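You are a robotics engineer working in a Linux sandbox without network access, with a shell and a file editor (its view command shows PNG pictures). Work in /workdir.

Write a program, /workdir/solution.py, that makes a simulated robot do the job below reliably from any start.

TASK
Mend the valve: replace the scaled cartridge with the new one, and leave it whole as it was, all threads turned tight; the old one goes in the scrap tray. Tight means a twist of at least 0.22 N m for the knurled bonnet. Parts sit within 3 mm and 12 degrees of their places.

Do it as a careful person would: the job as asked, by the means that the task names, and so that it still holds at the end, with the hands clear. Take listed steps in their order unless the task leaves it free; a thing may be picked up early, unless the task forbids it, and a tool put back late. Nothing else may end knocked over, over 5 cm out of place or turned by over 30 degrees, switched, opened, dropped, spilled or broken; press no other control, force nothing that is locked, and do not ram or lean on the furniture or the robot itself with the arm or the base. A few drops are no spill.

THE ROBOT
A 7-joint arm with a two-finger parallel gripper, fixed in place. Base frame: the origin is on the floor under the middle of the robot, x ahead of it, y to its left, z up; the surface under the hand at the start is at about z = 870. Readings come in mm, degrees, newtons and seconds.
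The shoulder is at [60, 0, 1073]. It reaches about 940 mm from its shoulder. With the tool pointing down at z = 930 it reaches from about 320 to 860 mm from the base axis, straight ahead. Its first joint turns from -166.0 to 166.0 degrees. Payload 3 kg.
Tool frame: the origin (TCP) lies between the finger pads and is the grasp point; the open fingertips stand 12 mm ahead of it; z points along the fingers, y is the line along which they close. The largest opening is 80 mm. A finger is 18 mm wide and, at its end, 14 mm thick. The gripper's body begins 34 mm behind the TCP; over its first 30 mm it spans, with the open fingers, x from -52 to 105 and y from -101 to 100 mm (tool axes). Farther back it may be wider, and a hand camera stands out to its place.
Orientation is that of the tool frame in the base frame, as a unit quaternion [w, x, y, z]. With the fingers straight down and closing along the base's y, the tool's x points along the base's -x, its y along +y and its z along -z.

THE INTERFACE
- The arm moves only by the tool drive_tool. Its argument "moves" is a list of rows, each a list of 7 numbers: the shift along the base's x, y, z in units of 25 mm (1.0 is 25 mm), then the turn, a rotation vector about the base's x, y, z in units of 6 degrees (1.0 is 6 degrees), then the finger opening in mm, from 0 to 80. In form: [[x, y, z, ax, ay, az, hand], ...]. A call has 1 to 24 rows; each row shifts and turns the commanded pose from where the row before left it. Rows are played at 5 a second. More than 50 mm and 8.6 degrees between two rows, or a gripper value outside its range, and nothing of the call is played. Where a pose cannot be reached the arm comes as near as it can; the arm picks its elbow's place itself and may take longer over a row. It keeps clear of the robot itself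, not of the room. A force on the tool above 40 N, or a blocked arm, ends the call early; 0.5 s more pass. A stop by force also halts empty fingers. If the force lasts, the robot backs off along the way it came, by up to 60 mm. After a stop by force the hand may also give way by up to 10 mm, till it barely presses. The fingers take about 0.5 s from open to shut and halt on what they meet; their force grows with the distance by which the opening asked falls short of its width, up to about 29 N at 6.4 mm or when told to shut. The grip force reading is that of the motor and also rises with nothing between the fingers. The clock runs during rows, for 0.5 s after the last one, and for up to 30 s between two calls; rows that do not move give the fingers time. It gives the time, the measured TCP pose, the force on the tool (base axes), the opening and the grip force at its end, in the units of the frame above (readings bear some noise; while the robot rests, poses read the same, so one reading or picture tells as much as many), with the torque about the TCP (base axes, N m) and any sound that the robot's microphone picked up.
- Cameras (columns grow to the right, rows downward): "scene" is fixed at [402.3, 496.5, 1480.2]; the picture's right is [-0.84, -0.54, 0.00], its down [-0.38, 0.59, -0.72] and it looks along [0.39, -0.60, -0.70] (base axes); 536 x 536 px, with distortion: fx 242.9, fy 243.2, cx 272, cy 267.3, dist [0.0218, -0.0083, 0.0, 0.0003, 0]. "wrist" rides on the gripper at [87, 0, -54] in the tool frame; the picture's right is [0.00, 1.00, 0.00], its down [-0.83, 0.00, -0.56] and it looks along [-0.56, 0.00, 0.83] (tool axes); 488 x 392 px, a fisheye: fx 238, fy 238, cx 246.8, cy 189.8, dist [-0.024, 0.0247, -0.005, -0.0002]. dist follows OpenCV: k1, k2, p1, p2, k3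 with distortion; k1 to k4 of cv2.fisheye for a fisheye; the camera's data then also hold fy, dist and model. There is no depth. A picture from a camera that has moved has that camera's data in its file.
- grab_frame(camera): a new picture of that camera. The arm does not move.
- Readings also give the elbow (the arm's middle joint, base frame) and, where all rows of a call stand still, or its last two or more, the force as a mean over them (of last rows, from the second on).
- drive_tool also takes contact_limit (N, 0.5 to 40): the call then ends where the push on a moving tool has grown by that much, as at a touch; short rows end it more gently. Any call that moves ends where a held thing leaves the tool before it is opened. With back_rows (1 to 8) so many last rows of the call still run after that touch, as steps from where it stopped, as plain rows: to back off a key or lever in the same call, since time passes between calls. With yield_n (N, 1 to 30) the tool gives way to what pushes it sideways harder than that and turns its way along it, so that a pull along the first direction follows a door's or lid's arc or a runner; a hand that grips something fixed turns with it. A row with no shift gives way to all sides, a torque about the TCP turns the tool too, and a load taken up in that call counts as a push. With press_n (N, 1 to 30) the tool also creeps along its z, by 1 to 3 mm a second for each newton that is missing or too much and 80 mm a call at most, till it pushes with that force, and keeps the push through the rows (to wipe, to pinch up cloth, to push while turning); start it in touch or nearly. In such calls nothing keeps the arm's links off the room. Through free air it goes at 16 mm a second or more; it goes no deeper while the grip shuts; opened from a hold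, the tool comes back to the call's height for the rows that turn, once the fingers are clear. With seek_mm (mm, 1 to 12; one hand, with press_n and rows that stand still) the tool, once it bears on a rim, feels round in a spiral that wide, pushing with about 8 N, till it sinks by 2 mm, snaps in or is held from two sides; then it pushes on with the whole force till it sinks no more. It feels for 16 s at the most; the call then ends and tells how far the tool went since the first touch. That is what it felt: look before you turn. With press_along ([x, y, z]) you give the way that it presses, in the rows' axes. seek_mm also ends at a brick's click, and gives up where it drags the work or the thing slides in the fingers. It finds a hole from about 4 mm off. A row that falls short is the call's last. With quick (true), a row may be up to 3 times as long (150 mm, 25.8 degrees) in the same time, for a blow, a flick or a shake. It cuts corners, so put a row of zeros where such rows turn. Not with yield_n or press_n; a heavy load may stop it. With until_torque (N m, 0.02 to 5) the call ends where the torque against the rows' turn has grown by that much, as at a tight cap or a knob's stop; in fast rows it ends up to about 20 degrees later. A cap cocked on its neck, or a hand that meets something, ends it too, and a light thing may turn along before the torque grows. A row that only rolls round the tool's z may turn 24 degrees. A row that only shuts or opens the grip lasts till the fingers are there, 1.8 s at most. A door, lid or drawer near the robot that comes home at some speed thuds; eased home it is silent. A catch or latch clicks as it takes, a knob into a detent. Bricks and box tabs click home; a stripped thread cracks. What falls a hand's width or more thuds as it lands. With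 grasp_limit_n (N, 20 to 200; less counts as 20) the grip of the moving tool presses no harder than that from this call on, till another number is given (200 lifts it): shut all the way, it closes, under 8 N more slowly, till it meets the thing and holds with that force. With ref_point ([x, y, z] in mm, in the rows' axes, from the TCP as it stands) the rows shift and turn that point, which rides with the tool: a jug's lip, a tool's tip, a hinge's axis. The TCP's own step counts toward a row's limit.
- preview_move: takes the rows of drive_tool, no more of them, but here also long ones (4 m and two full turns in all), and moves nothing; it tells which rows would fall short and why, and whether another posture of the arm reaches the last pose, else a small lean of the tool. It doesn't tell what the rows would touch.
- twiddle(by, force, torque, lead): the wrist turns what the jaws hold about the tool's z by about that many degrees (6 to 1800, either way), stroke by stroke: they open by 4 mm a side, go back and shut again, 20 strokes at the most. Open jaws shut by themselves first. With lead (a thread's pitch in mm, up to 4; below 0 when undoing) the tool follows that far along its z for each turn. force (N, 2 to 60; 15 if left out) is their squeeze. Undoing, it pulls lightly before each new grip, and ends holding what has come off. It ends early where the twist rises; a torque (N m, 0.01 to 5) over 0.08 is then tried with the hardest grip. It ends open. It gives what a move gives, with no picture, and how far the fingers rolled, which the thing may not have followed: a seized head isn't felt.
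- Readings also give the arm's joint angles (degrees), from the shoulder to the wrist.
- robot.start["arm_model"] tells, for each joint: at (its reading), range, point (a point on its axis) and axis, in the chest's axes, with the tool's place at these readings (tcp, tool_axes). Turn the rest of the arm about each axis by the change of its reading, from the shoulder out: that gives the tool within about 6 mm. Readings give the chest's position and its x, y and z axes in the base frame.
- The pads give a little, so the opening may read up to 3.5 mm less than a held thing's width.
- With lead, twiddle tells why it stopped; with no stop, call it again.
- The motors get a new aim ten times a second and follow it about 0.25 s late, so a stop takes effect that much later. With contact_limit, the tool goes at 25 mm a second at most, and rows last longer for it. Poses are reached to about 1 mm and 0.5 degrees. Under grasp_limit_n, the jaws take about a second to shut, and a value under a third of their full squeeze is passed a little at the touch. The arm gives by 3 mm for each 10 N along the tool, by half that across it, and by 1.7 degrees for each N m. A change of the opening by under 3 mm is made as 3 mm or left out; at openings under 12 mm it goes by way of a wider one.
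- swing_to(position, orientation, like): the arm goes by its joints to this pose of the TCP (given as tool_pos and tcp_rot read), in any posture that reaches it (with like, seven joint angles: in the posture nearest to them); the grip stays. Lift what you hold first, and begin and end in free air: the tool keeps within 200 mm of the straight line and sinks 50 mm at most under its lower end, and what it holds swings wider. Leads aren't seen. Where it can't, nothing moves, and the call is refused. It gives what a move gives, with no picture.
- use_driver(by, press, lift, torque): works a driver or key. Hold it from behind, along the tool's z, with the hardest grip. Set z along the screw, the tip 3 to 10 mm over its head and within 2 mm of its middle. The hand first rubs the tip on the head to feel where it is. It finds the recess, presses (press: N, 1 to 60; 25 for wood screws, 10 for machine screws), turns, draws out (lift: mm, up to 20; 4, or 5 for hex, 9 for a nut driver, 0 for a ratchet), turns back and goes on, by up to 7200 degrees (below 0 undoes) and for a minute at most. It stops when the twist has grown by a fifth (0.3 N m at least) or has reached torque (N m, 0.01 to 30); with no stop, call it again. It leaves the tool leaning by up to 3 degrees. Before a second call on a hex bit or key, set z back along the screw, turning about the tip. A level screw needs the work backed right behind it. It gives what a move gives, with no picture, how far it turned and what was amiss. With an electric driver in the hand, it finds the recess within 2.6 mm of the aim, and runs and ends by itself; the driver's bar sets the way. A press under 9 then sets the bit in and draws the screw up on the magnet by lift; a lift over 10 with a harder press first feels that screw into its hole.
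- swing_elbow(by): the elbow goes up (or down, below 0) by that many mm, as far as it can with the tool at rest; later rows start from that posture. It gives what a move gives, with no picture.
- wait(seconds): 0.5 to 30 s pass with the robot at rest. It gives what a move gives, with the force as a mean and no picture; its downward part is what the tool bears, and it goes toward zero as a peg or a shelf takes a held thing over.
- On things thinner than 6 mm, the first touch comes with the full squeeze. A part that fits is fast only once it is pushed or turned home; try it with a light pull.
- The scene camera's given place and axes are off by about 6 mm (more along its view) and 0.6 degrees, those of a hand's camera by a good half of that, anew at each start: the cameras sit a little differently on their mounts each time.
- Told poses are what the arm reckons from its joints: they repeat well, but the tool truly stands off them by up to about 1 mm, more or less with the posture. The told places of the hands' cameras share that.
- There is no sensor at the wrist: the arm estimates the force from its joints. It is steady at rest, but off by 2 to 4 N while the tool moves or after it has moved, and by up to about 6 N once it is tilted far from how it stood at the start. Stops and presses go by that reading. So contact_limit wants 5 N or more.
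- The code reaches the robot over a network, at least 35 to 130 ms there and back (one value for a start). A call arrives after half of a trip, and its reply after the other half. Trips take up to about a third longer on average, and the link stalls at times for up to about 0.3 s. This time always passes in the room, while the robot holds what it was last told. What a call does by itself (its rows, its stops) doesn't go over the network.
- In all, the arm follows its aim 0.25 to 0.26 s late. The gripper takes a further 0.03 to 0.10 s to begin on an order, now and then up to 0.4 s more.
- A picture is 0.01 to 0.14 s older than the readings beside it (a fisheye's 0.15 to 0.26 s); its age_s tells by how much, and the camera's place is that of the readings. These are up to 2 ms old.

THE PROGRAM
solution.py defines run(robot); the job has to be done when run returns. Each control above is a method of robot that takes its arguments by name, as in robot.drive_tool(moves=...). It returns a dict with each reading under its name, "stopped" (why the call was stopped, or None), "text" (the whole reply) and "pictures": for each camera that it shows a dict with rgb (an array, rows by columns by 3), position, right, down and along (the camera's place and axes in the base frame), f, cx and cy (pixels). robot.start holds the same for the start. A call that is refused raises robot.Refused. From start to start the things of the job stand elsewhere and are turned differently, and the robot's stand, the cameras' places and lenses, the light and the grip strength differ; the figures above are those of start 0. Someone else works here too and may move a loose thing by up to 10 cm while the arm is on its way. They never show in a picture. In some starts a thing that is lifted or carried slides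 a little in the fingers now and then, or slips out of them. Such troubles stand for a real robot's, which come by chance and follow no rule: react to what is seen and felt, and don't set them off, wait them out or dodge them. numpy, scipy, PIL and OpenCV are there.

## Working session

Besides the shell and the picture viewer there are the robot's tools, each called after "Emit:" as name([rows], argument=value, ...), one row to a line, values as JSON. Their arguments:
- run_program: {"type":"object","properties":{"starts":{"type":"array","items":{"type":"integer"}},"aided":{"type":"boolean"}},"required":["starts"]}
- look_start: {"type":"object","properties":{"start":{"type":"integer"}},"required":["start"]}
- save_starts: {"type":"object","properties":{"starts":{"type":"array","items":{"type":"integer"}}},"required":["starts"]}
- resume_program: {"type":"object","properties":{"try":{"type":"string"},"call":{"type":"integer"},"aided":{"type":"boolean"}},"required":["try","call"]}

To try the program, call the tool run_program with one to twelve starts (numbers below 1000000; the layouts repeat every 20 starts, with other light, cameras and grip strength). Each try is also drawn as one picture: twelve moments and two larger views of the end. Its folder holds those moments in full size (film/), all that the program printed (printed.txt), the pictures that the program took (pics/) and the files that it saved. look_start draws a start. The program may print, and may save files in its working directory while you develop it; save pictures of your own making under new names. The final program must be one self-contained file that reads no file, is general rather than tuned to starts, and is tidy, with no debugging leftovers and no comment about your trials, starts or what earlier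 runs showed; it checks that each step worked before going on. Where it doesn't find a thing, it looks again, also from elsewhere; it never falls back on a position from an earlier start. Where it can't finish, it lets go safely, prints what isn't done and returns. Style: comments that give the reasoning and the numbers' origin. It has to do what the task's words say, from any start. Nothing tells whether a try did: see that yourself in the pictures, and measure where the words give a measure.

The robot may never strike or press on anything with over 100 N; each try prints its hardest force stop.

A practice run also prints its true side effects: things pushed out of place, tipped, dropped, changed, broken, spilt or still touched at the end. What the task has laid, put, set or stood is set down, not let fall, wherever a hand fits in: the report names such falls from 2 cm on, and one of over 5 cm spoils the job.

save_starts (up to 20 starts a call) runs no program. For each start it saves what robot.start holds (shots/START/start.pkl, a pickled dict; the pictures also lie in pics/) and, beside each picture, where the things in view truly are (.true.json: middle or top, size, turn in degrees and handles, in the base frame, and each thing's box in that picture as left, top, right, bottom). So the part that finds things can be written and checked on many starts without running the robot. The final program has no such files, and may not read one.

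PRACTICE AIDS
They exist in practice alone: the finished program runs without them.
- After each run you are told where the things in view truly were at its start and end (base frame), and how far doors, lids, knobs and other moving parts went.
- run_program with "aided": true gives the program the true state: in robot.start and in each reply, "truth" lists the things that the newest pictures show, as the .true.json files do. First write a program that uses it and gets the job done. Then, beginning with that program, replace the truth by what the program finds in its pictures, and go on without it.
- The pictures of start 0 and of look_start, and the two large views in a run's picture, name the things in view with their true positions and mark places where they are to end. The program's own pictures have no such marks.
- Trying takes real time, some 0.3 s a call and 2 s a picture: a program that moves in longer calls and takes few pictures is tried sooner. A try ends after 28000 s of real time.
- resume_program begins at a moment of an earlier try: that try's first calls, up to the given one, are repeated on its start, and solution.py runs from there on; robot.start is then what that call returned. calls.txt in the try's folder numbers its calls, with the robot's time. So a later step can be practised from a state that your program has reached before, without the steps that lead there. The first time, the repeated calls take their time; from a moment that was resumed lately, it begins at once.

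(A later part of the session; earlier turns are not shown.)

```bash
cd /workdir && sed -n 1,360p src/c_job.py
```

```text
# --------------------------------------------------------------------- job

LOOK_HEIGHT = BENCH + 190   # the fingertips clear even a cartridge stuck on the rim
# Tool places and headings from which the camera takes in the whole work area.
SURVEYS = (((520, 120), 0), ((500, 330), 20), ((500, -120), -10), ((560, 220), 90), ((440, 100), 0))
SURVEY_HEIGHT = BENCH + 350
OVERVIEWS = ((-40, -130), (-40, 190), (-40, 0))     # tool places, from the valve
STEM_GRIP = 55.5        # TCP over a cartridge's foot: the fingertips 1.5 mm over its shoulder
BONNET_GRIP = 19.0      # TCP over the bonnet's foot: the fingertips stay off the valve's body
BONNET_WIDTH = 2 * BONNET.radius
BONNET_OPENING = 66.0
# Tilted further at a part on the bench, the camera or the wrist would touch it.
LEAST_TILT, MOST_TILT = -33, 42
STROKE = 215.0          # of the wrist, well inside its range
# The valve stands loose on the bench and spins at about 0.35 N m. Aiming the
# gripping hand this much lower presses it down with some 12 N, which holds it.
PRESS = 4.5
# 0.22 N m is asked for; half as much again covers the reading's error.
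TIGHT = 0.33
NUDGE = 2.0             # once seated, the twist grows by 0.1 N m over this angle
ATTEMPTS = 5            # at each step of the job

# `doubt` ranks a grasp against others, in the unit of Job.awkwardness.
Grasp = namedtuple("Grasp", "tool opening width doubt", defaults=[0])
Held = namedtuple("Held", "part grip")      # `grip`: the part's pose in the tool frame


def footings(grip):
    """The ways to put down a part held so: the hand's tilt, the lean at which
    the part comes to rest (0 or 90), and by how much it has yet to settle."""
    for tilt in range(LEAST_TILT + 3, MOST_TILT + 1, 2):
        lean = (hand((0, 0, 0), 0, tilt) @ grip).lean
        for rest in (0, 90):
            if abs(lean - rest) <= SETTLES:
                yield tilt, rest, abs(lean - rest)


def stem_grasps(pose, turns=range(0, 360, 90)):
    """Ways to take an upright cartridge by its stem; by default, by the flats."""
    for tilt in (0, 10, -10, 18, -18, 26, -26):
        # Tilted, a corner of each fingertip dips by half the finger's width.
        dip = FINGER_WIDTH / 2 * np.sin(np.radians(abs(tilt)))
        for turn in turns:
            yield Grasp(hand(pose @ (0, 0, STEM_GRIP + dip), pose.yaw + turn, tilt), 30, STEM_WIDTH)


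def loose_grasps(part, pose):
    """Ways to take a part in any pose, where it does not matter how it is keyed:
    across its body, by its stem if it stands, or by its ends if it lies."""
    if pose.lean < 8 and part is not BONNET:
        yield from stem_grasps(pose.shifted(z=1.5), range(0, 360, 15))
    along, width = bearing(pose.axes[:, 2]), 2 * part.radius
    if abs(pose.lean - 90) > 82:
        holds = [(heading, part.hold, width, 0) for heading in range(0, 360, 15)]
    else:
        holds = [(along + turn, part.hold, width, 0) for turn in (0, 180)]
    if abs(pose.lean - 90) < 10:
        holds += [(along + turn, part.length / 2, part.length, 0) for turn in (90, 270)]
        # Jaws that come askew turn a lying cartridge into line as they shut.
        holds += [(along + turn + skew, part.hold - 8, width, skew)
                  for turn in (0, 180) for skew in (-30, -15, 15, 30) if part is not BONNET]
    for heading, height, width, skew in holds:
        span = (width + FINGER_WIDTH * np.sin(np.radians(abs(skew)))) / np.cos(np.radians(skew))
        # The fingertips reach up to 15 mm below the TCP.
        for lift in (19, 23):
            at = pose @ (0, 0, height)
            at[2] = max(at[2], hull(part, pose)[:, 2].min() + lift)
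            for tilt in (0, 10, -10, 18, -18, 26, -26, LEAST_TILT, MOST_TILT):
                for play in (16, 9):
                    yield Grasp(hand(at, heading, tilt), span + play, width, abs(skew) + (lift - 19) / 2 + 2 * (16 - play))


class Job:
    def __init__(self, robot):
        self.robot = robot
        self.arm = Arm(robot)
        self.mount = Pose()     # where the camera truly sits, in its told frame
        self.valve = None       # as last seen
        self.axis = None        # the valve's pose for turning the bonnet
        self.valve_top = CARTRIDGE_SEAT + STEM_TOP
        self.tray = None
        self.clutter = None
        self.overviews = []     # (tool place, view) of the untouched bench
        self.seen = {}          # part -> its last known pose off the valve
        self.held = None
        self.unscrewed = 0.0    # the bonnet's angle from its seat

    # ---- getting about

    def obstacles(self, but=None):
        """The known things as upright columns: rows of x, y, radius and top."""
        columns = [(*self.valve.at[:2], 26, self.valve_top)]
        for x, y, radius, top in ([(x, 0, 17, 70) for x in range(-110, 111, 20)]       # pipes
                                  + [(0, y, 16, 70) for y in (-34, 34)]                # side plugs
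                                  + [(x, y, 15, 38) for x in range(-108, 109, 12) for y in (-31, 31)]):  # block
            columns.append((*(self.valve @ (x, y, 0))[:2], radius, BENCH + top))
        if self.tray:
            columns += [(x, y, 3, top) for x, y, top in tray_rim(self.tray, 2)]
        for part, pose in self.seen.items():
            if part is not but:
                columns.append((*middle(part, pose)[:2], part.radius + 10 * (pose.lean > 45),
                                hull(part, pose)[:, 2].max()))
        return np.array(columns)

    def awkwardness(self, tool, opening, but=None, load=np.zeros((0, 3))):
        """A cost for a tool pose; infinite if the hand, or the points of its
        load, do not fit in there. Its unit is one degree of tilt."""
        points = tool @ hand_points(opening)
        if points[:, 2].min() < BENCH + 1.5 or strain(tool) > SWING:
            return np.inf
        x, y, radius, top = self.obstacles(but).T
        both = np.vstack([points, load])
        beside = np.hypot(both[:, :1] - x, both[:, 1:2] - y) - radius
        gap = np.maximum(beside, both[:, 2:] - top).min()
        if gap < 2.5:   # poses are good to about 2 mm
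            return np.inf
        # Clutter is of unknown height: the lower the hand is over it, the worse.
        # Only the fingers may go as low as the stone samples' 16 mm.
        over = points[self.clutter.under(points)]
        if np.any((over[:, 2] < BENCH + 20) & (np.linalg.norm(over - tool.at, axis=1) > 70)):
            return np.inf
        risk = 15 * len(over) / len(points) + BENCH + 70 - over[:, 2].min(initial=BENCH + 70)
        stretch = max(0, apart(tool @ (0, 0, -210), (0, 0)) - 790)      # of the arm, out to its wrist
        return (180 - tool.lean) + max(0, 15 - gap) + risk + stretch + strain(tool) / 30

    def best_reachable(self, options, what):
        """From (cost, tool poses, option), the cheapest option at which the arm
        can come down to all those poses."""
        for cost, tools, option in sorted(options, key=lambda one: one[0])[:100]:
            if np.isfinite(cost) and all(self.arm.reaches(tool.at_height(LOOK_HEIGHT), tool) for tool in tools):
                return option
        raise Mishap(f"there is no room for the hand to {what}")

    def clear_height(self, tool):
        """The TCP's height at which the hand may pass a tool pose. A part is
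        carried no higher than need be, so that it cannot fall far."""
        if not self.held:
            return max(tool.at[2], LOOK_HEIGHT)
        points = np.vstack([tool @ hand_points(self.arm.gripped), hull(self.held.part, tool @ self.held.grip)])
        x, y, radius, top = self.obstacles().T
        near = np.hypot(points[:, :1] - x, points[:, 1:2] - y) < radius + 20
        # The tray may have been moved anywhere, and the cloth is 60 mm high.
        ground = np.maximum(np.max(near * top, 1), np.where(self.clutter.under(points), BENCH + 60, TRAY_RIM))
        return tool.at[2] + np.max(ground + 10 - points[:, 2])

    def travel(self, tool):
        """Go to a tool pose by a way that clears everything on the bench."""
        step = 25 if self.held else 45
        way = between(self.arm.pose, tool, 0.8 * step, 7.5)
        # Go up one step early and down one late, and never dip in between.
        heights = ndimage.maximum_filter1d([self.clear_height(pose) for pose in way], 3)
        heights = np.minimum(np.maximum.accumulate(heights), np.maximum.accumulate(heights[::-1])[::-1])
        way = [pose.at_height(height) for pose, height in zip(way, heights)]
        if abs(heights[0] - self.arm.pose.at[2]) > 3:
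            self.arm.goto(way[0], step=step)
        self.arm.goto(*way[1:], step=step)
        if abs(heights[-1] - tool.at[2]) > 3:
            self.arm.goto(tool, step=step)

    # ---- looking

    def picture(self):
        return self.robot.grab_frame(camera="wrist")["pictures"]["wrist"]

    def look(self):
        view = View(self.picture(), self.mount)
        for finger in finger_points(self.arm.reading["grip_width"]):
            view.hide(self.arm.pose @ finger)
        return view

    def look_at(self, place, headings=range(0, 360, 15)):
        """A view from almost straight above a place, at the handiest heading."""
        tools = [hand(within_reach(place, LOOK_HEIGHT), heading) @ Pose((-40, 0, 0)) for heading in headings]
        now = heading_of(self.arm.pose)
        self.travel(min(tools, key=lambda tool: self.awkwardness(tool, 0) + abs(heading_of(tool) - now) / 30))
        return self.look()

    def go_high(self, place, heading=0):
        """Go to where the camera has a wide view."""
        if self.arm.pose.at[2] < SURVEY_HEIGHT - 30:
            self.arm.goto(self.arm.pose.at_height(SURVEY_HEIGHT - 30))
        self.arm.goto(hand(within_reach(place, SURVEY_HEIGHT), heading))

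    def survey_for(self, finder, name):
        """Look for something from one place after another."""
        for place, heading in SURVEYS:
            self.go_high(place, heading)
            found = finder(self.look())
            if found:
                return found
        raise Mishap(f"the {name} was not found")

    def get_bearings(self):
        """Find the valve, find on it how the camera sits on its mount, and note
        how the bench looks before anything is touched."""
        self.valve = self.survey_for(find_valve, "valve")
        places = self.valve.at[:2] + np.array(OVERVIEWS)
        wide, close = [], []
        for place in places:
            self.go_high(place)
            wide.append(self.picture())
        for turn in (-45, 35, 115):
            self.travel(hand(self.valve.at_height(LOOK_HEIGHT).at, easy_heading(self.valve.at) + turn))
            close.append(self.picture())
        found = calibrate(wide[-1:] + close, self.valve)
        if found.support < 0.45:
            raise Mishap("the valve does not show clearly")
        self.valve = self.axis = found.pose
        self.mount = found.correction
        views = [View(picture, self.mount) for picture in wide]
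        self.overviews = list(zip(places, views))
        self.clutter = Clutter(views[-1], self.valve.at)
        self.tray = find_tray(views[1]) or self.survey_for(find_tray, "tray")
        for place in islice(leads(NEW, views, views, self.valve.at), 1):
            self.seen[NEW] = Pose(place).at_height(BENCH)

    def look_at_valve(self):
        """Measure the valve afresh, from across its pipes; returns the view."""
        for _ in range(3):
            before = self.valve
            view = self.look_at(before.at, (before.yaw - 90, before.yaw + 90))
            self.valve = find_valve(view) or self.survey_for(find_valve, "valve")
            # The jaws drag the loose valve to where it is believed to be, so
            # following each look's error would make it creep.
            if apart(self.valve.at, self.axis.at) > 4:
                self.axis = self.valve
            if apart(self.valve.at, before.at) < 10 and apart(self.arm.pose.at, self.valve.at) < 60:
                return view
        raise Mishap("the valve does not show clearly")

    def look_at_tray(self):
        """Measure the tray afresh, with its length across the picture."""
        for _ in range(3):
            before = self.tray
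            view = self.look_at(before.at, (before.yaw - 90, before.yaw + 90))
            self.tray = find_tray(view) or self.survey_for(find_tray, "tray")
            if apart(self.tray.at, before.at) < 25:
                return view
        raise Mishap("the tray does not show clearly")

    def in_tray(self, part, pose):
        x, y, _ = self.tray.inverse() @ middle(part, pose)
        return abs(x) < TRAY_SIZE[0] / 2 - 12 and abs(y) < TRAY_SIZE[1] / 2 - 12

    def examine(self, part, place):
        """The pose of a part that rests near a place in any way, or None."""
        # As the hand turns over the place, the camera circles it. This high up,
        # the gripper's body passes over the tallest things on the bench.
        views = []
        for turn in (-126, -42, 42, 126):
            self.travel(hand(within_reach(place, LOOK_HEIGHT + 35), easy_heading(place) + turn))
            views.append(self.look())
        # The valve's neck has much the outline of a part: only what is on it counts.
        pose = find_fallen(views, part, place, NECK_TOP if apart(place, self.valve.at) < 40 else BENCH + 8)
        return pose and at_rest(part, pose, TRAY_FLOOR if self.in_tray(part, pose) else BENCH)

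    def sightings(self, part):
        """Try to find a loose part: where it was last, then wherever the bench
        has changed. Yields a pose or None for each try."""
        last = self.seen.pop(part, None)
        if last:
            place = middle(part, last)
            yield find_standing(self.look_at(place), part, place) if last.lean < 1 else self.examine(part, place)
        views = []
        for place, _ in self.overviews:
            self.go_high(place)
            views.append(self.look())
            for other, pose in self.seen.items():
                views[-1].hide(hull(other._replace(radius=other.radius + 4), pose))
        places = islice(leads(part, views, [view for _, view in self.overviews], self.valve.at), 4)
        # The valve has changed in any case, so it comes last.
        for place in sorted(places, key=lambda place: apart(place, self.valve.at) < 40):
            yield self.examine(part, place)

    def locate(self, part):
        for pose in filter(None, self.sightings(part)):
            self.seen[part] = pose
            return pose
        raise Mishap(f"the {part.name} was not found")

    def check_grip(self, view):
        """Measure how the held part sits in the jaws: it may have slid or swung
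        in the plane of the pads."""
        part, grip = self.held
        tool = self.arm.pose
        fits = []
        for x, z, tilt in [(0, 0, 0), *grid([-4, 0, 4], [0, 5], [-10, 0, 10])]:
            guess = tool @ Pose((x, 0, z), spin(y=tilt)) @ grip
            fits.append(fit([part.body, *(part.marks if part is BONNET else ())], guess, [view],
                            (3, 0.5, 3, 0.5, 4, 0), tool, (6, 4, 2, 2)))
            if fits[0].support > 0.5:
                break
        # Of fits that are about as good, the one that swung least is the likeliest.
        found = max(fits, key=lambda one: one.support - 0.015 * ((tool @ grip).inverse() @ one.pose).lean)
        if found.support > 0.4:
            self.held = Held(part, tool.inverse() @ found.pose)

    # ---- handling

    def handiest(self, part, grasps, further=lambda grasp: 0):
        """The best of some grasps; `further` adds the cost of what is to follow."""
        return self.best_reachable([(self.awkwardness(g.tool, g.opening, part) + further(g) + g.doubt, [g.tool], g)
                                    for g in grasps], f"take the {part.name}")

    def close_on(self, part, pose, grasp):
        """From just over a part, sink round it and shut the jaws."""
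        self.arm.settle(grasp.tool.at_height(hull(part, pose)[:, 2].max() + 18))
        self.arm.feel_down(grasp.tool.at[2], step=4)
        if self.arm.pose.at[2] > grasp.tool.at[2] + 2.5:
            for finger in finger_points(grasp.opening):
                self.clutter.mark(grasp.tool @ finger.mean(0), 12)
            raise Mishap(f"the fingers met something at the {part.name}")
        self.arm.grip(grasp.width)
        # The jaws have turned the part square to them, and drawn it to their middle.
        grip = self.arm.pose.inverse() @ pose
        axis = grip.axes[:, 2]
        square = unit(axis * ((0, 1, 0) if abs(axis[1]) > 0.8 else (1, 0, 1)))
        grip = Pose(axes=spin(*np.degrees(np.cross(axis, square)))) @ grip
        self.held = Held(part, grip.shifted(y=-(grip @ (0, 0, part.length / 2))[1]))

    def pick(self, part, pose, grasp):
        """Take a loose part, after a last look in case it was moved."""
        self.arm.open(grasp.opening)
        self.travel(grasp.tool.shifted(z=55))
        found = fit([part.body], pose, [self.look()], (3, 3, 0.5, 0, 0, 0), reaches=(7, 4, 2))
        if found.support < 0.3 or apart(found.pose.at, pose.at) > 3:
            raise Mishap(f"the {part.name} has moved")
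        self.close_on(part, pose, grasp)
        del self.seen[part]
        self.arm.rise(8, rest=1)
        self.check_grip(self.look())

    def held_pose(self):
        return self.arm.pose @ self.held.grip

    def tool_for(self, pose):
        """The tool pose that puts the held part at a pose."""
        return pose @ self.held.grip.inverse()

    def placings(self, at):
        """Ways to put the held part down at a place: the cost of each, the tool
        pose, and the lean at which the part comes to rest."""
        part, grip = self.held
        now = heading_of(self.arm.pose)
        for tilt, rest, unsettled in footings(grip):
            for heading in range(0, 360, 15):
                tool = hand((0, 0, 0), heading, tilt)
                points = hull(part, tool @ grip)
                shift = at - (*(tool @ grip @ (0, 0, part.length / 2))[:2], points[:, 2].min())
                tool = tool.shifted(*shift)
                cost = self.awkwardness(tool, self.arm.gripped + 12, part, points + shift)
                if np.isfinite(cost):
                    yield cost + 3 * unsettled + abs(heading_of(tool) - now) / 30, tool, rest

    def let_go(self):
        # The jaws open further for a stem, so that they do not catch its corners.
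        self.arm.open(self.arm.gripped + (12 if self.arm.gripped > 20 else 22))
        self.retreat()
```

```bash
cd /workdir && sed -n 361,710p src/c_job.py
```

```text
    def retreat(self):
        """Take the open hand up and set it straight."""
        self.held = None
        height = max(self.arm.pose.at[2], LOOK_HEIGHT)
        with suppress(Mishap):      # while it is tilted, the arm may not reach that high
            self.arm.goto(self.arm.pose.at_height(height), step=25)
        straight = hand(self.arm.pose.at, heading_of(self.arm.pose))
        self.arm.goto(straight, straight.at_height(height))

    def set_down(self, tool):
        """Put the held part down and let go, unless it lands on something else."""
        self.travel(tool.shifted(z=18))
        self.arm.feel_down(tool.at[2] - 10, step=2)
        # It may have slid down in the jaws by 10 mm.
        if not -8 < self.arm.pose.at[2] - tool.at[2] < 13:
            self.clutter.mark(tool.at, 20)
            raise Mishap(f"the {self.held.part.name} found no level footing")
        part, pose = self.held.part, tool @ self.held.grip
        self.seen[part] = at_rest(part, pose, hull(part, pose)[:, 2].min())
        self.let_go()

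    def bare_places(self):
        """Places on bare bench, the roomiest and nearest to the valve first."""
        places = self.clutter.places.reshape(-1, 3)
        room = self.clutter.room().ravel()
        for x, y, radius, _ in self.obstacles(self.held.part):
            room = np.minimum(room, apart(places.T, (x, y)) - radius)
        reach = apart(places.T, (0, 0))
        merit = np.minimum(room, 80) - 0.2 * apart(places.T, self.valve.at) - np.maximum(reach - 740, 0)
        merit[(room < 35) | (reach < 380) | (reach > 800)] = -np.inf
        while np.isfinite(merit.max()):
            place = places[np.argmax(merit)]
            yield place, merit.max()
            merit[apart(places.T, place) < 35] = -np.inf

    def park(self):
        """Put the held part on bare bench: upright if the grip allows that, or
        else lying so that it can be stood up next."""
        part, grip = self.held
        options = []
        for place, merit in islice(self.bare_places(), 5):
            for cost, tool, rest in self.placings(place):
                tools = [tool]
                if rest:
                    pose = tool @ grip
                    tools.append(hand(pose @ (0, 0, part.hold), bearing(pose.axes[:, 2]) + 180, LEAST_TILT).shifted(z=4))
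                    cost += 500 + min(self.awkwardness(tools[1], 2 * part.radius + 16, part), 200)
                options.append((cost - merit, tools, tool))
        self.set_down(self.best_reachable(options, f"put the {part.name} down"))

    def stand_up(self, part):
        """Find a loose part, and stand it on the bench if it is not; returns its pose.

        The hand turns it by a quarter at a time: it is taken with the camera's
        side low and put down with that side high.
        """
        for _ in range(6):
            pose = self.locate(part)
            if pose.lean < 1 and pose.at[2] < BENCH + 3:
                return Pose(pose.at)

            def left_to_turn(grasp):
                return 3 * min((rest + unsettled for _, rest, unsettled in footings(grasp.tool.inverse() @ pose)),
                               default=np.inf)

            self.pick(part, pose, self.handiest(part, loose_grasps(part, pose), left_to_turn))
            self.park()
        raise Mishap(f"the {part.name} could not be stood up")

    def bring_over_valve(self, yaw):
        """Carry the held part over the valve, turned by `yaw` from it, and measure
        both in one picture, so that the camera's and the arm's errors drop out."""
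        for _ in range(3):
            self.travel(self.tool_for(self.valve.at_height(self.valve_top + 10) @ Pose(axes=spin(z=yaw))))
            view = self.look()
            self.check_grip(view)
            view.hide(hull(self.held.part, self.held_pose()))
            found = fit(VALVE, self.valve, [view], (1, 1, 0, 0, 0, 0.2))
            if found.support > 0.35:
                self.valve = found.pose
                return
            self.look_at_valve()
        raise Mishap("the valve does not show clearly")

    def feed(self, goal, entry, trials):
        """Lower the held part on to the valve until it stands at `goal`.

        `entry` is the height at which its foot could first touch. If it is
        held up on the way, it is lifted and offered again, moved by the next
        of `trials` (x, y and turn).
        """
        for x, y, turn in trials:
            target = goal.shifted(x, y) @ Pose(axes=spin(z=turn))
            self.arm.settle(self.tool_for(target.at_height(entry + 4)), self.held.grip.at)
            self.arm.feel_down(self.tool_for(target).at[2] - 7)
            if self.held_pose().at[2] < goal.at[2] + 3.5:
                return
            self.arm.rise(entry + 4 - self.held_pose().at[2], rest=1)
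            self.check_grip(self.look())
        raise Mishap(f"the {self.held.part.name} does not go on to the valve")

    # ---- the bonnet's thread

    def bonnet_pose(self):
        return self.axis.at_height(BONNET_SEAT + PITCH * np.clip(self.unscrewed, 0, THREAD) / 360)

    def take_bonnet_on_valve(self, heading):
        pose = self.bonnet_pose()
        grasp = Grasp(hand(pose @ (0, 0, BONNET_GRIP), heading), BONNET_OPENING, BONNET_WIDTH)
        self.arm.open(grasp.opening)
        self.travel(grasp.tool.at_height(LOOK_HEIGHT))
        self.close_on(BONNET, pose, grasp)
        self.held = None    # it is gripped, but the valve still bears it

    def regrip(self, heading):
        """Take the bonnet anew at a heading, at the height its thread has brought it to."""
        self.arm.open(BONNET_OPENING)
        self.arm.roll(heading - heading_of(self.arm.pose))
        self.arm.rise(self.bonnet_pose().at[2] + BONNET_GRIP - self.arm.pose.at[2])
        self.arm.grip(BONNET_WIDTH)

    def across_pipes(self):
        """The handier of the two headings at which the camera sees both pipes."""
        easy = easy_heading(self.valve.at)
        return easy + wrap(2 * (self.valve.yaw + 90 - easy)) / 2

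    def loosen(self):
        """Break the gripped bonnet free, and see that the valve stays behind."""
        for press in (PRESS, 2 * PRESS, 3 * PRESS):
            # The twist is gone after some 15 degrees; a little more without
            # pressing shows whether it is.
            self.arm.rise(-press)
            self.arm.roll(24, step=2)
            self.arm.rise(press)
            self.arm.roll(12, step=4, rest=1)
            valve = find_valve(self.look())
            if not valve:
                raise Mishap("the valve does not show clearly")
            spun = wrap(valve.yaw - self.valve.yaw)
            if spun < 6:
                self.unscrewed = 36 - spun
                return
            self.arm.roll(-spun, step=4)
        raise Mishap("the valve turns along with the bonnet")

    def unscrew(self):
        """Turn the bonnet off, stroke by stroke; ends holding it."""
        self.take_bonnet_on_valve(self.across_pipes() - 36)
        if self.unscrewed < 30:
            self.loosen()
        # The last stroke runs well past the thread's end, so that the bonnet
        # is never let go while it is only just free.
        for _ in range(14):
            self.regrip(easy_heading(self.valve.at) - STROKE / 2)
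            left = max(THREAD + 105 - self.unscrewed, 120)
            last = left <= STROKE
            if last:
                unloaded = self.arm.load()
                self.arm.rise(1.5)
            self.unscrewed += self.arm.roll(left / np.ceil(left / STROKE))
            if last:
                # The bonnet weighs 1.5 N and the valve over 13 N.
                self.arm.rise(4, step=2)
                if self.arm.load() > unloaded - 6:
                    self.held = Held(BONNET, Pose((0, 0, BONNET_GRIP), DOWN))
                    return
                self.arm.rise(-5.5, step=2)
        raise Mishap("the bonnet does not come off")

    def tighten(self):
        """One stroke of small steps, until the twist rises; ends open.
        Returns the twist that the jaws were last putting on the bonnet."""
        self.arm.rise(-PRESS)
        twists = []
        while len(twists) * NUDGE < STROKE:
            self.arm.play([(0, 0, -PITCH * NUDGE / 360, 0, 0, -NUDGE)])
            self.unscrewed = max(self.unscrewed - NUDGE, 0)
            twists.append(self.arm.reading["moment"][2])
            # The wrist's own friction, 0.15 N m at the most, is in the reading.
            idle = min(np.median(twists[:-6]), 0.15) if len(twists) > 12 else 0.15
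            if len(twists) >= 3 and np.mean(twists[-3:]) - idle > TIGHT:
                break
        # The reading's error changes with each move but holds at rest, so
        # its fall as the jaws open is the true twist.
        self.arm.open(BONNET_OPENING)
        return twists[-1] - self.arm.reading["moment"][2]

    def screw_down(self):
        """Run the bonnet down its thread and tighten it; returns the twist."""
        first = easy_heading(self.valve.at) + STROKE / 2
        # Fast strokes stop 70 degrees short of the seat: met at speed, it
        # would spin the valve. For the same reason they end at any drag.
        drags = 0
        while self.unscrewed > 75 and drags < 2:
            self.regrip(first)
            left = self.unscrewed - 70
            stroke = left / np.ceil(left / STROKE)
            self.arm.rise(-PITCH * stroke / 360)
            turned = -self.arm.roll(-stroke, until_torque=0.35)
            self.unscrewed -= turned
            drags = drags + 1 if turned < min(stroke - 10, 40) else 0
        for _ in range(9):
            self.regrip(first)
            twist = self.tighten()
            if twist > TIGHT:
                self.retreat()
                return twist
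        raise Mishap("the bonnet does not get tight")

    # ---- the steps of the job; each can be begun again after a mishap

    def take_off_bonnet(self):
        view = self.look_at_valve()
        if height_on_valve(view, self.valve, BONNET, BONNET_SEAT) is None:
            self.stand_up(BONNET)
        else:
            self.unscrew()
            self.park()
        if not cartridge_in(self.look_at_valve(), self.valve):
            raise Mishap("the bonnet is still on")

    def is_home(self, part, view):
        """Whether this cartridge is in the valve, and all the way down."""
        if cartridge_in(view, self.valve) is not part:
            return False
        height = height_on_valve(view, self.valve, part, CARTRIDGE_SEAT)
        return height is not None and abs(height) < 4

    def lay_in_tray(self):
        for _ in range(3):
            options = [(cost, [tool], tool) for cost, tool, _ in self.placings(self.tray.at)]
            tool = self.best_reachable(options, "reach into the tray")
            self.travel(tool.shifted(z=TRAY_RIM + 10 - TRAY_FLOOR))
            view = self.look()
            view.hide(hull(OLD, self.held_pose()))
            if tray_is_at(view, self.tray):
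                return self.set_down(tool)
            self.look_at_tray()
        raise Mishap("the tray does not show clearly")

    def scrap_old_cartridge(self):
        if NEW in self.seen:    # the way to the tray leads past it
            self.locate(NEW)
        self.look_at_tray()
        if self.is_home(OLD, self.look_at_valve()):
            pose = self.valve.at_height(CARTRIDGE_SEAT)
            self.valve_top = NECK_TOP
            grasp = self.handiest(OLD, stem_grasps(pose), lambda g: abs(heading_of(g.tool) - self.across_pipes()) / 10)
            self.arm.open(grasp.opening)
            self.travel(grasp.tool.at_height(LOOK_HEIGHT))
            self.close_on(OLD, pose, grasp)
            self.arm.rise(NECK_TOP + 10 - CARTRIDGE_SEAT)
        else:
            # If it fell into the tray, it gets one try at being set down properly.
            fell = OLD not in self.seen
            pose = self.locate(OLD)
            if self.in_tray(OLD, pose) and not fell:
                return
            self.pick(OLD, pose, self.handiest(OLD, loose_grasps(OLD, pose)))
        self.lay_in_tray()
        self.look_at_tray()
        if not self.in_tray(OLD, self.locate(OLD)):
            raise Mishap("the old cartridge is not in the tray")

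    def fit_new_cartridge(self):
        view = self.look_at_valve()
        if cartridge_in(view, self.valve) is OLD:
            raise Mishap("the old cartridge is still in the valve")
        if not self.is_home(NEW, view):
            pose = self.stand_up(NEW)
            keyed = find_key(self.look_at(pose.at), pose)
            if not keyed:
                raise Mishap("the new cartridge's mark does not show")

            def at_valve(grasp):
                return self.awkwardness(self.valve.at_height(LOOK_HEIGHT) @ keyed.inverse() @ grasp.tool, 30)

            self.pick(NEW, keyed, self.handiest(NEW, stem_grasps(keyed), at_valve))
            self.bring_over_valve(0)
            self.feed(self.valve.at_height(CARTRIDGE_SEAT), NECK_TOP,
                      [(0, 0, 0), (0, 0, 0), (1.2, 0, 0), (-1.2, 0, 0), (0, 1.2, 0), (0, -1.2, 0), (0, 0, 5), (0, 0, -5)])
            self.let_go()
            if not self.is_home(NEW, self.look_at_valve()):
                raise Mishap("the new cartridge is not home")
        self.valve_top = CARTRIDGE_SEAT + STEM_TOP

    def put_on_bonnet(self):
        if height_on_valve(self.look_at_valve(), self.valve, BONNET, BONNET_SEAT) is None:
            pose = self.stand_up(BONNET)
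            self.pick(BONNET, pose, self.handiest(BONNET, loose_grasps(BONNET, pose)))
            yaw = self.held_pose().yaw + self.across_pipes() - heading_of(self.arm.pose) - self.valve.yaw
            self.unscrewed = THREAD
            self.bring_over_valve(yaw)
            # The thread's first turn holds it up 3 mm, until the jaws let go.
            self.feed(self.valve.at_height(self.bonnet_pose().at[2] + 3) @ Pose(axes=spin(z=yaw)), self.valve_top,
                      [(0, 0, 0), (0, 0, 0), (1.5, 0, 0), (-1.5, 0, 0), (0, 1.5, 0), (0, -1.5, 0)])
            self.arm.open(BONNET_OPENING)
            self.held = None
            self.arm.settle(hand(self.bonnet_pose() @ (0, 0, BONNET_GRIP), heading_of(self.arm.pose)))
        else:
            self.take_bonnet_on_valve(self.across_pipes())
        twist = self.screw_down()
        height = height_on_valve(self.look_at_valve(), self.valve, BONNET, BONNET_SEAT)
        if height is None or height > 2:
            raise Mishap("the bonnet is not down")
        print(f"The bonnet is tight, at {twist:.2f} N m.")

    def recover(self):
        """Put down what the hand holds, and take the hand clear."""
        for left in reversed(range(4)):
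            with suppress(Mishap, self.robot.Refused):
                if self.held and self.arm.gripped:
                    if left:
                        return self.park()
                    self.arm.feel_down(BENCH + 20, step=3)      # whatever lies below must do
                self.arm.open(min(self.arm.reading["grip_width"] + 14, 80))
                return self.retreat()

    def attempt(self, step):
        """Do a step, beginning it again after each mishap. False if it never works."""
        for _ in range(ATTEMPTS):
            try:
                step()
                return True
            except (Mishap, self.robot.Refused) as mishap:
                print(f"Trouble: {mishap}.")
                self.recover()
        return False


def run(robot):
    job = Job(robot)
    undone = {job.get_bearings: "find the valve and the tray",
              job.take_off_bonnet: "take the bonnet off",
              job.scrap_old_cartridge: "put the old cartridge in the tray",
              job.fit_new_cartridge: "fit the new cartridge",
              job.put_on_bonnet: "screw the bonnet on tight"}
    # An old cartridge that fell where the other parts keep the hand from it
    # does not hold up the repair: it gets another turn once they are gone.
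    for step in [*undone, job.scrap_old_cartridge]:
        if step in undone and job.attempt(step):
            del undone[step]
        elif step != job.scrap_old_cartridge:
            break
    print("Not done: " + "; ".join(undone.values()) + "." if undone else "The valve is mended.")
```

```bash
cd /workdir && cat src/z_dev.py; ls runs/027_start13; cat runs/027_start13/printed.txt | head -30
```

```text
# ---- development harness (not part of the final program)
import pickle, sys, traceback
_run = run
_log = None
def LOG(*a):
    print(*a, file=_log); _log.flush()
def _f(x):
    if isinstance(x, Fit): return f'Fit({_f(x.pose)} sup {x.support:.2f})'
    if isinstance(x, Pose): return f'<{np.round(x.at,1).tolist()} yaw {x.yaw:.1f} lean {x.lean:.1f}>'
    if isinstance(x, Part): return x.name
    if isinstance(x, Grasp): return 'Grasp'+_f(x.tool)+f' h {heading_of(x.tool):.0f}'
    if isinstance(x, (float, np.floating)): return f'{x:.2f}'
    if isinstance(x, np.ndarray): return str(np.round(x).tolist())
    if isinstance(x, (int, str, bool, type(None))): return str(x)
    return '.'
class Proxy:
    def __init__(s, r):
        s.r = r; s.start = r.start; s.Refused = r.Refused; s.T = {}; s.n = 0; s.last = r.start; s.job = None; s.calls = 0
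    def __getattr__(s, name):
        def call(**k):
            r = getattr(s.r, name)(**k); s.calls += 1
            for x in r.get('truth', []): s.T[x['name']] = x
            tr = ' '.join(f"{n[0].upper()}{[int(v) for v in s.T[n]['centre']]}{s.T[n]['yaw']:.0f}/{s.T[n]['tilt']}".replace(' ', '') for n in ('knurled bonnet', 'scaled cartridge', 'new cartridge') if n in s.T)
            if 'shower valve' in s.T: tr += f" V{[int(v) for v in s.T['shower valve']['centre']]}{s.T['shower valve']['yaw']:.0f}".replace(', ', ',')
            if name == 'grab_frame':
                s.n += 1; j = s.job
                pickle.dump(dict(pic=r['pictures']['wrist'], truth=dict(s.T), mount=(j.mount.at, j.mount.axes), tool=(j.arm.pose.at, j.arm.pose.axes), valve=j.valve and (j.valve.at, j.valve.axes), held=j.held and (j.held.part.name, j.held.grip.at, j.held.grip.axes), who=sys._getframe(3).f_code.co_name, w=j.arm.reading['grip_width']), open(f'{s.n:02d}.pkl', 'wb'))
                LOG(f'#{s.calls} PIC {s.n}', tr)
            elif 'tool_pos' in r:
                s.last = r; w, x, y, z = r['tcp_rot']; P = Pose(r['tool_pos'], Rotation.from_quat([x, y, z, w]).as_matrix())
                LOG(f"#{s.calls} t{r['t']} {len(k.get('moves', []))}r", ','.join(a[:5] for a in k if a != 'moves'), r['tool_pos'], f'h{heading_of(P):.1f} l{180-P.lean:.1f} F', r['ft_force'], 'Mz', r['moment'][2], 'w', r['grip_width'], tr, (r['stopped'] or '')[:70])
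            return r
        return call
def _wrap(cls, name):
    f = getattr(cls, name)
    def g(self, *a, **k):
        LOG('>>', name, *map(_f, a))
        try: r = f(self, *a, **k)
        except Mishap as m: LOG('!!', name, m); raise
        extra = ''
        if name in ('check_grip', 'close_on') and self.held: extra = 'grip ' + _f(self.held.grip) + str(np.round(self.held.grip.axes[:, 2], 3)) + ' part ' + _f(self.held_pose())
        if name in ('bring_over_valve', 'look_at_valve', 'get_bearings'): extra = 'valve ' + _f(self.valve)
        if name == 'get_bearings': extra += ' mount ' + str(np.round(self.mount.at, 1))
        if name == 'look_at_tray': extra = _f(self.tray)
        LOG('<<', name, _f(r), extra); return r
    g.__name__ = name; setattr(cls, name, g)
for _n in ('get_bearings look_at_valve is_home examine locate look_at_tray check_grip handiest close_on pick set_down park feed loosen unscrew screw_down tighten take_off_bonnet scrap_old_cartridge fit_new_cartridge put_on_bonnet recover stand_up bring_over_valve check_scrap lay_in_tray').split():
    if hasattr(Job, _n): _wrap(Job, _n)
_fit = fit
def fit(*a, **k):
    r = _fit(*a, **k)
    who = sys._getframe(1).f_code.co_name
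    if who in ('check_grip', 'bring_over_valve', 'pick', 'find_standing', 'find_fallen'): LOG('     fit', who, _f(r))
    return r
_init = Job.__init__
def _init2(self, robot):
    _init(self, robot); robot.job = self
Job.__init__ = _init2
_cal = calibrate
def calibrate(*a):
    r = _cal(*a); LOG('<< calibrate', _f(r)); return r
_hov = height_on_valve
def height_on_valve(*a):
    r = _hov(*a); LOG('<< height_on_valve', _f(a[2]), _f(r)); return r
_tia = tray_is_at
def tray_is_at(view, tray):
    px = view.project(tray_rim(tray, 9)); red = sample(view.red[..., None].astype(float), px[view.shows(px)])
    LOG('<< tray_is_at', len(red), round(float(red.mean()), 2)); return _tia(view, tray)
DROPS = ()
_goto = Arm.goto
def _dropping_goto(self, *targets, step=45.0):
    j = _proxy.job
    key = j.held and (j.held.part.name[0] + ('2' if j.held.part is BONNET and j.unscrewed == THREAD else ''))
    mode = [m for m in _todo if key and m.rstrip('tT') == key]
    if mode and len(targets) > 4 and apart(targets[0].at, targets[-1].at) > 50:
        _todo.remove(mode[0]); k = int(_rng.uniform(0, 1) * len(targets))
        if mode[0][-1] in 'tT':
            k = int(_rng.uniform(.5, 1) * len(targets)) if key in 'ob' else int(_rng.uniform(0, .4) * len(targets))
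            _goto(self, *targets[:k + 1], step=step); p = self.pose
            p = p.shifted(z=25 if mode[0][-1] == 't' else 70); _goto(self, p, step=25)
            rows = []
            with suppress(Mishap): _goto(self, hand(p.at, heading_of(p), _rng.uniform(42, 55)), step=25)
        else:
            rows = self.rows(self.way(targets[:k + 3], step, 8))
            for r in rows[-3:]: r[6] = self.gripped + 10
        rows += [[0, 0, 0, 0, 0, 0, self.gripped + (22 if key in 'on' else 10)]] * 3
        LOG('DROP', key, k); print('DROP', mode[0])
        for i in range(0, len(rows), 24): self.reading = self.robot.drive_tool(moves=rows[i:i + 24])
        self.play([np.zeros(6)] * 4)
    return _goto(self, *targets, step=step)
Arm.goto = _dropping_goto
_pick = Job.pick
def _dropping_pick(self, part, pose, grasp):
    _pick(self, part, pose, grasp)
    for m in _todo:
        if m[0] == part.name[0].upper() and m[1:].split(':')[1] == str(_proxy.start_id):
            _todo.remove(m); self.arm.rise(float(m[1:].split(':')[0]) - 8, rest=2); LOG('DROP', m); print('DROP', m)
            self.arm.reading = self.robot.drive_tool(moves=[[0, 0, 0, 0, 0, 0, self.arm.gripped + 22]] * 4); self.arm.play([np.zeros(6)] * 4)
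Job.pick = _dropping_pick
GUIDED = False
_leads = leads
def leads(part, views, earlier, centre):
    found = list(islice(_leads(part, views, earlier, centre), 6))
    t = _proxy.T.get({'o': 'scaled cartridge', 'n': 'new cartridge', 'b': 'knurled bonnet'}[part.name[0]])
    LOG('LEADS', part.name, [np.round(p).tolist() for p in found], 'truth', t and t['centre'])
    return iter([np.array(t['centre'])] if GUIDED and views is not earlier else found)
def run(robot):
    global _proxy, _log, _rng, _todo
    _rng = np.random.default_rng(int(abs(robot.start['tool_pos'][0]) * 10) + int(robot.start['pictures']['wrist']['rgb'][100].sum()))
    _todo = list(DROPS)
    _log = open('log.txt', 'w')
    _proxy = Proxy(robot)
    _proxy.start_id = next((int(t['centre'][1]) for t in robot.start.get('truth', []) if t['name'] == 'new cartridge'), 0)
    _run(_proxy)
01.pkl
02.pkl
03.pkl
04.pkl
05.pkl
06.pkl
07.pkl
08.pkl
09.pkl
10.pkl
11.pkl
12.pkl
13.pkl
14.pkl
15.pkl
16.pkl
17.pkl
18.pkl
19.pkl
20.pkl
21.pkl
22.pkl
23.pkl
24.pkl
25.pkl
26.pkl
27.pkl
28.pkl
29.pkl
30.pkl
31.pkl
32.pkl
33.pkl
34.pkl
35.pkl
36.pkl
37.pkl
38.pkl
39.pkl
40.pkl
41.pkl
42.pkl
43.pkl
44.pkl
45.pkl
46.pkl
47.pkl
48.pkl
49.pkl
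50.pkl
51.pkl
52.pkl
53.pkl
54.pkl
55.pkl
56.pkl
57.pkl
58.pkl
59.pkl
60.pkl
61.pkl
62.pkl
63.pkl
64.pkl
65.pkl
66.pkl
67.pkl
68.pkl
69.pkl
70.pkl
71.pkl
72.pkl
73.pkl
74.pkl
calls.txt
film
film.png
log.txt
pics
printed.txt
solution.py
Trouble: the part slipped out of the fingers.
Trouble: the fingers met something at the new cartridge.
Trouble: stopped in row 2: the force on the tool passed its limit at 40 N (the readings are from after the stop); the commanded pose is now the measured one.
Trouble: the part slipped out of the fingers.
The bonnet is tight, at 0.72 N m.
The valve is mended.
```

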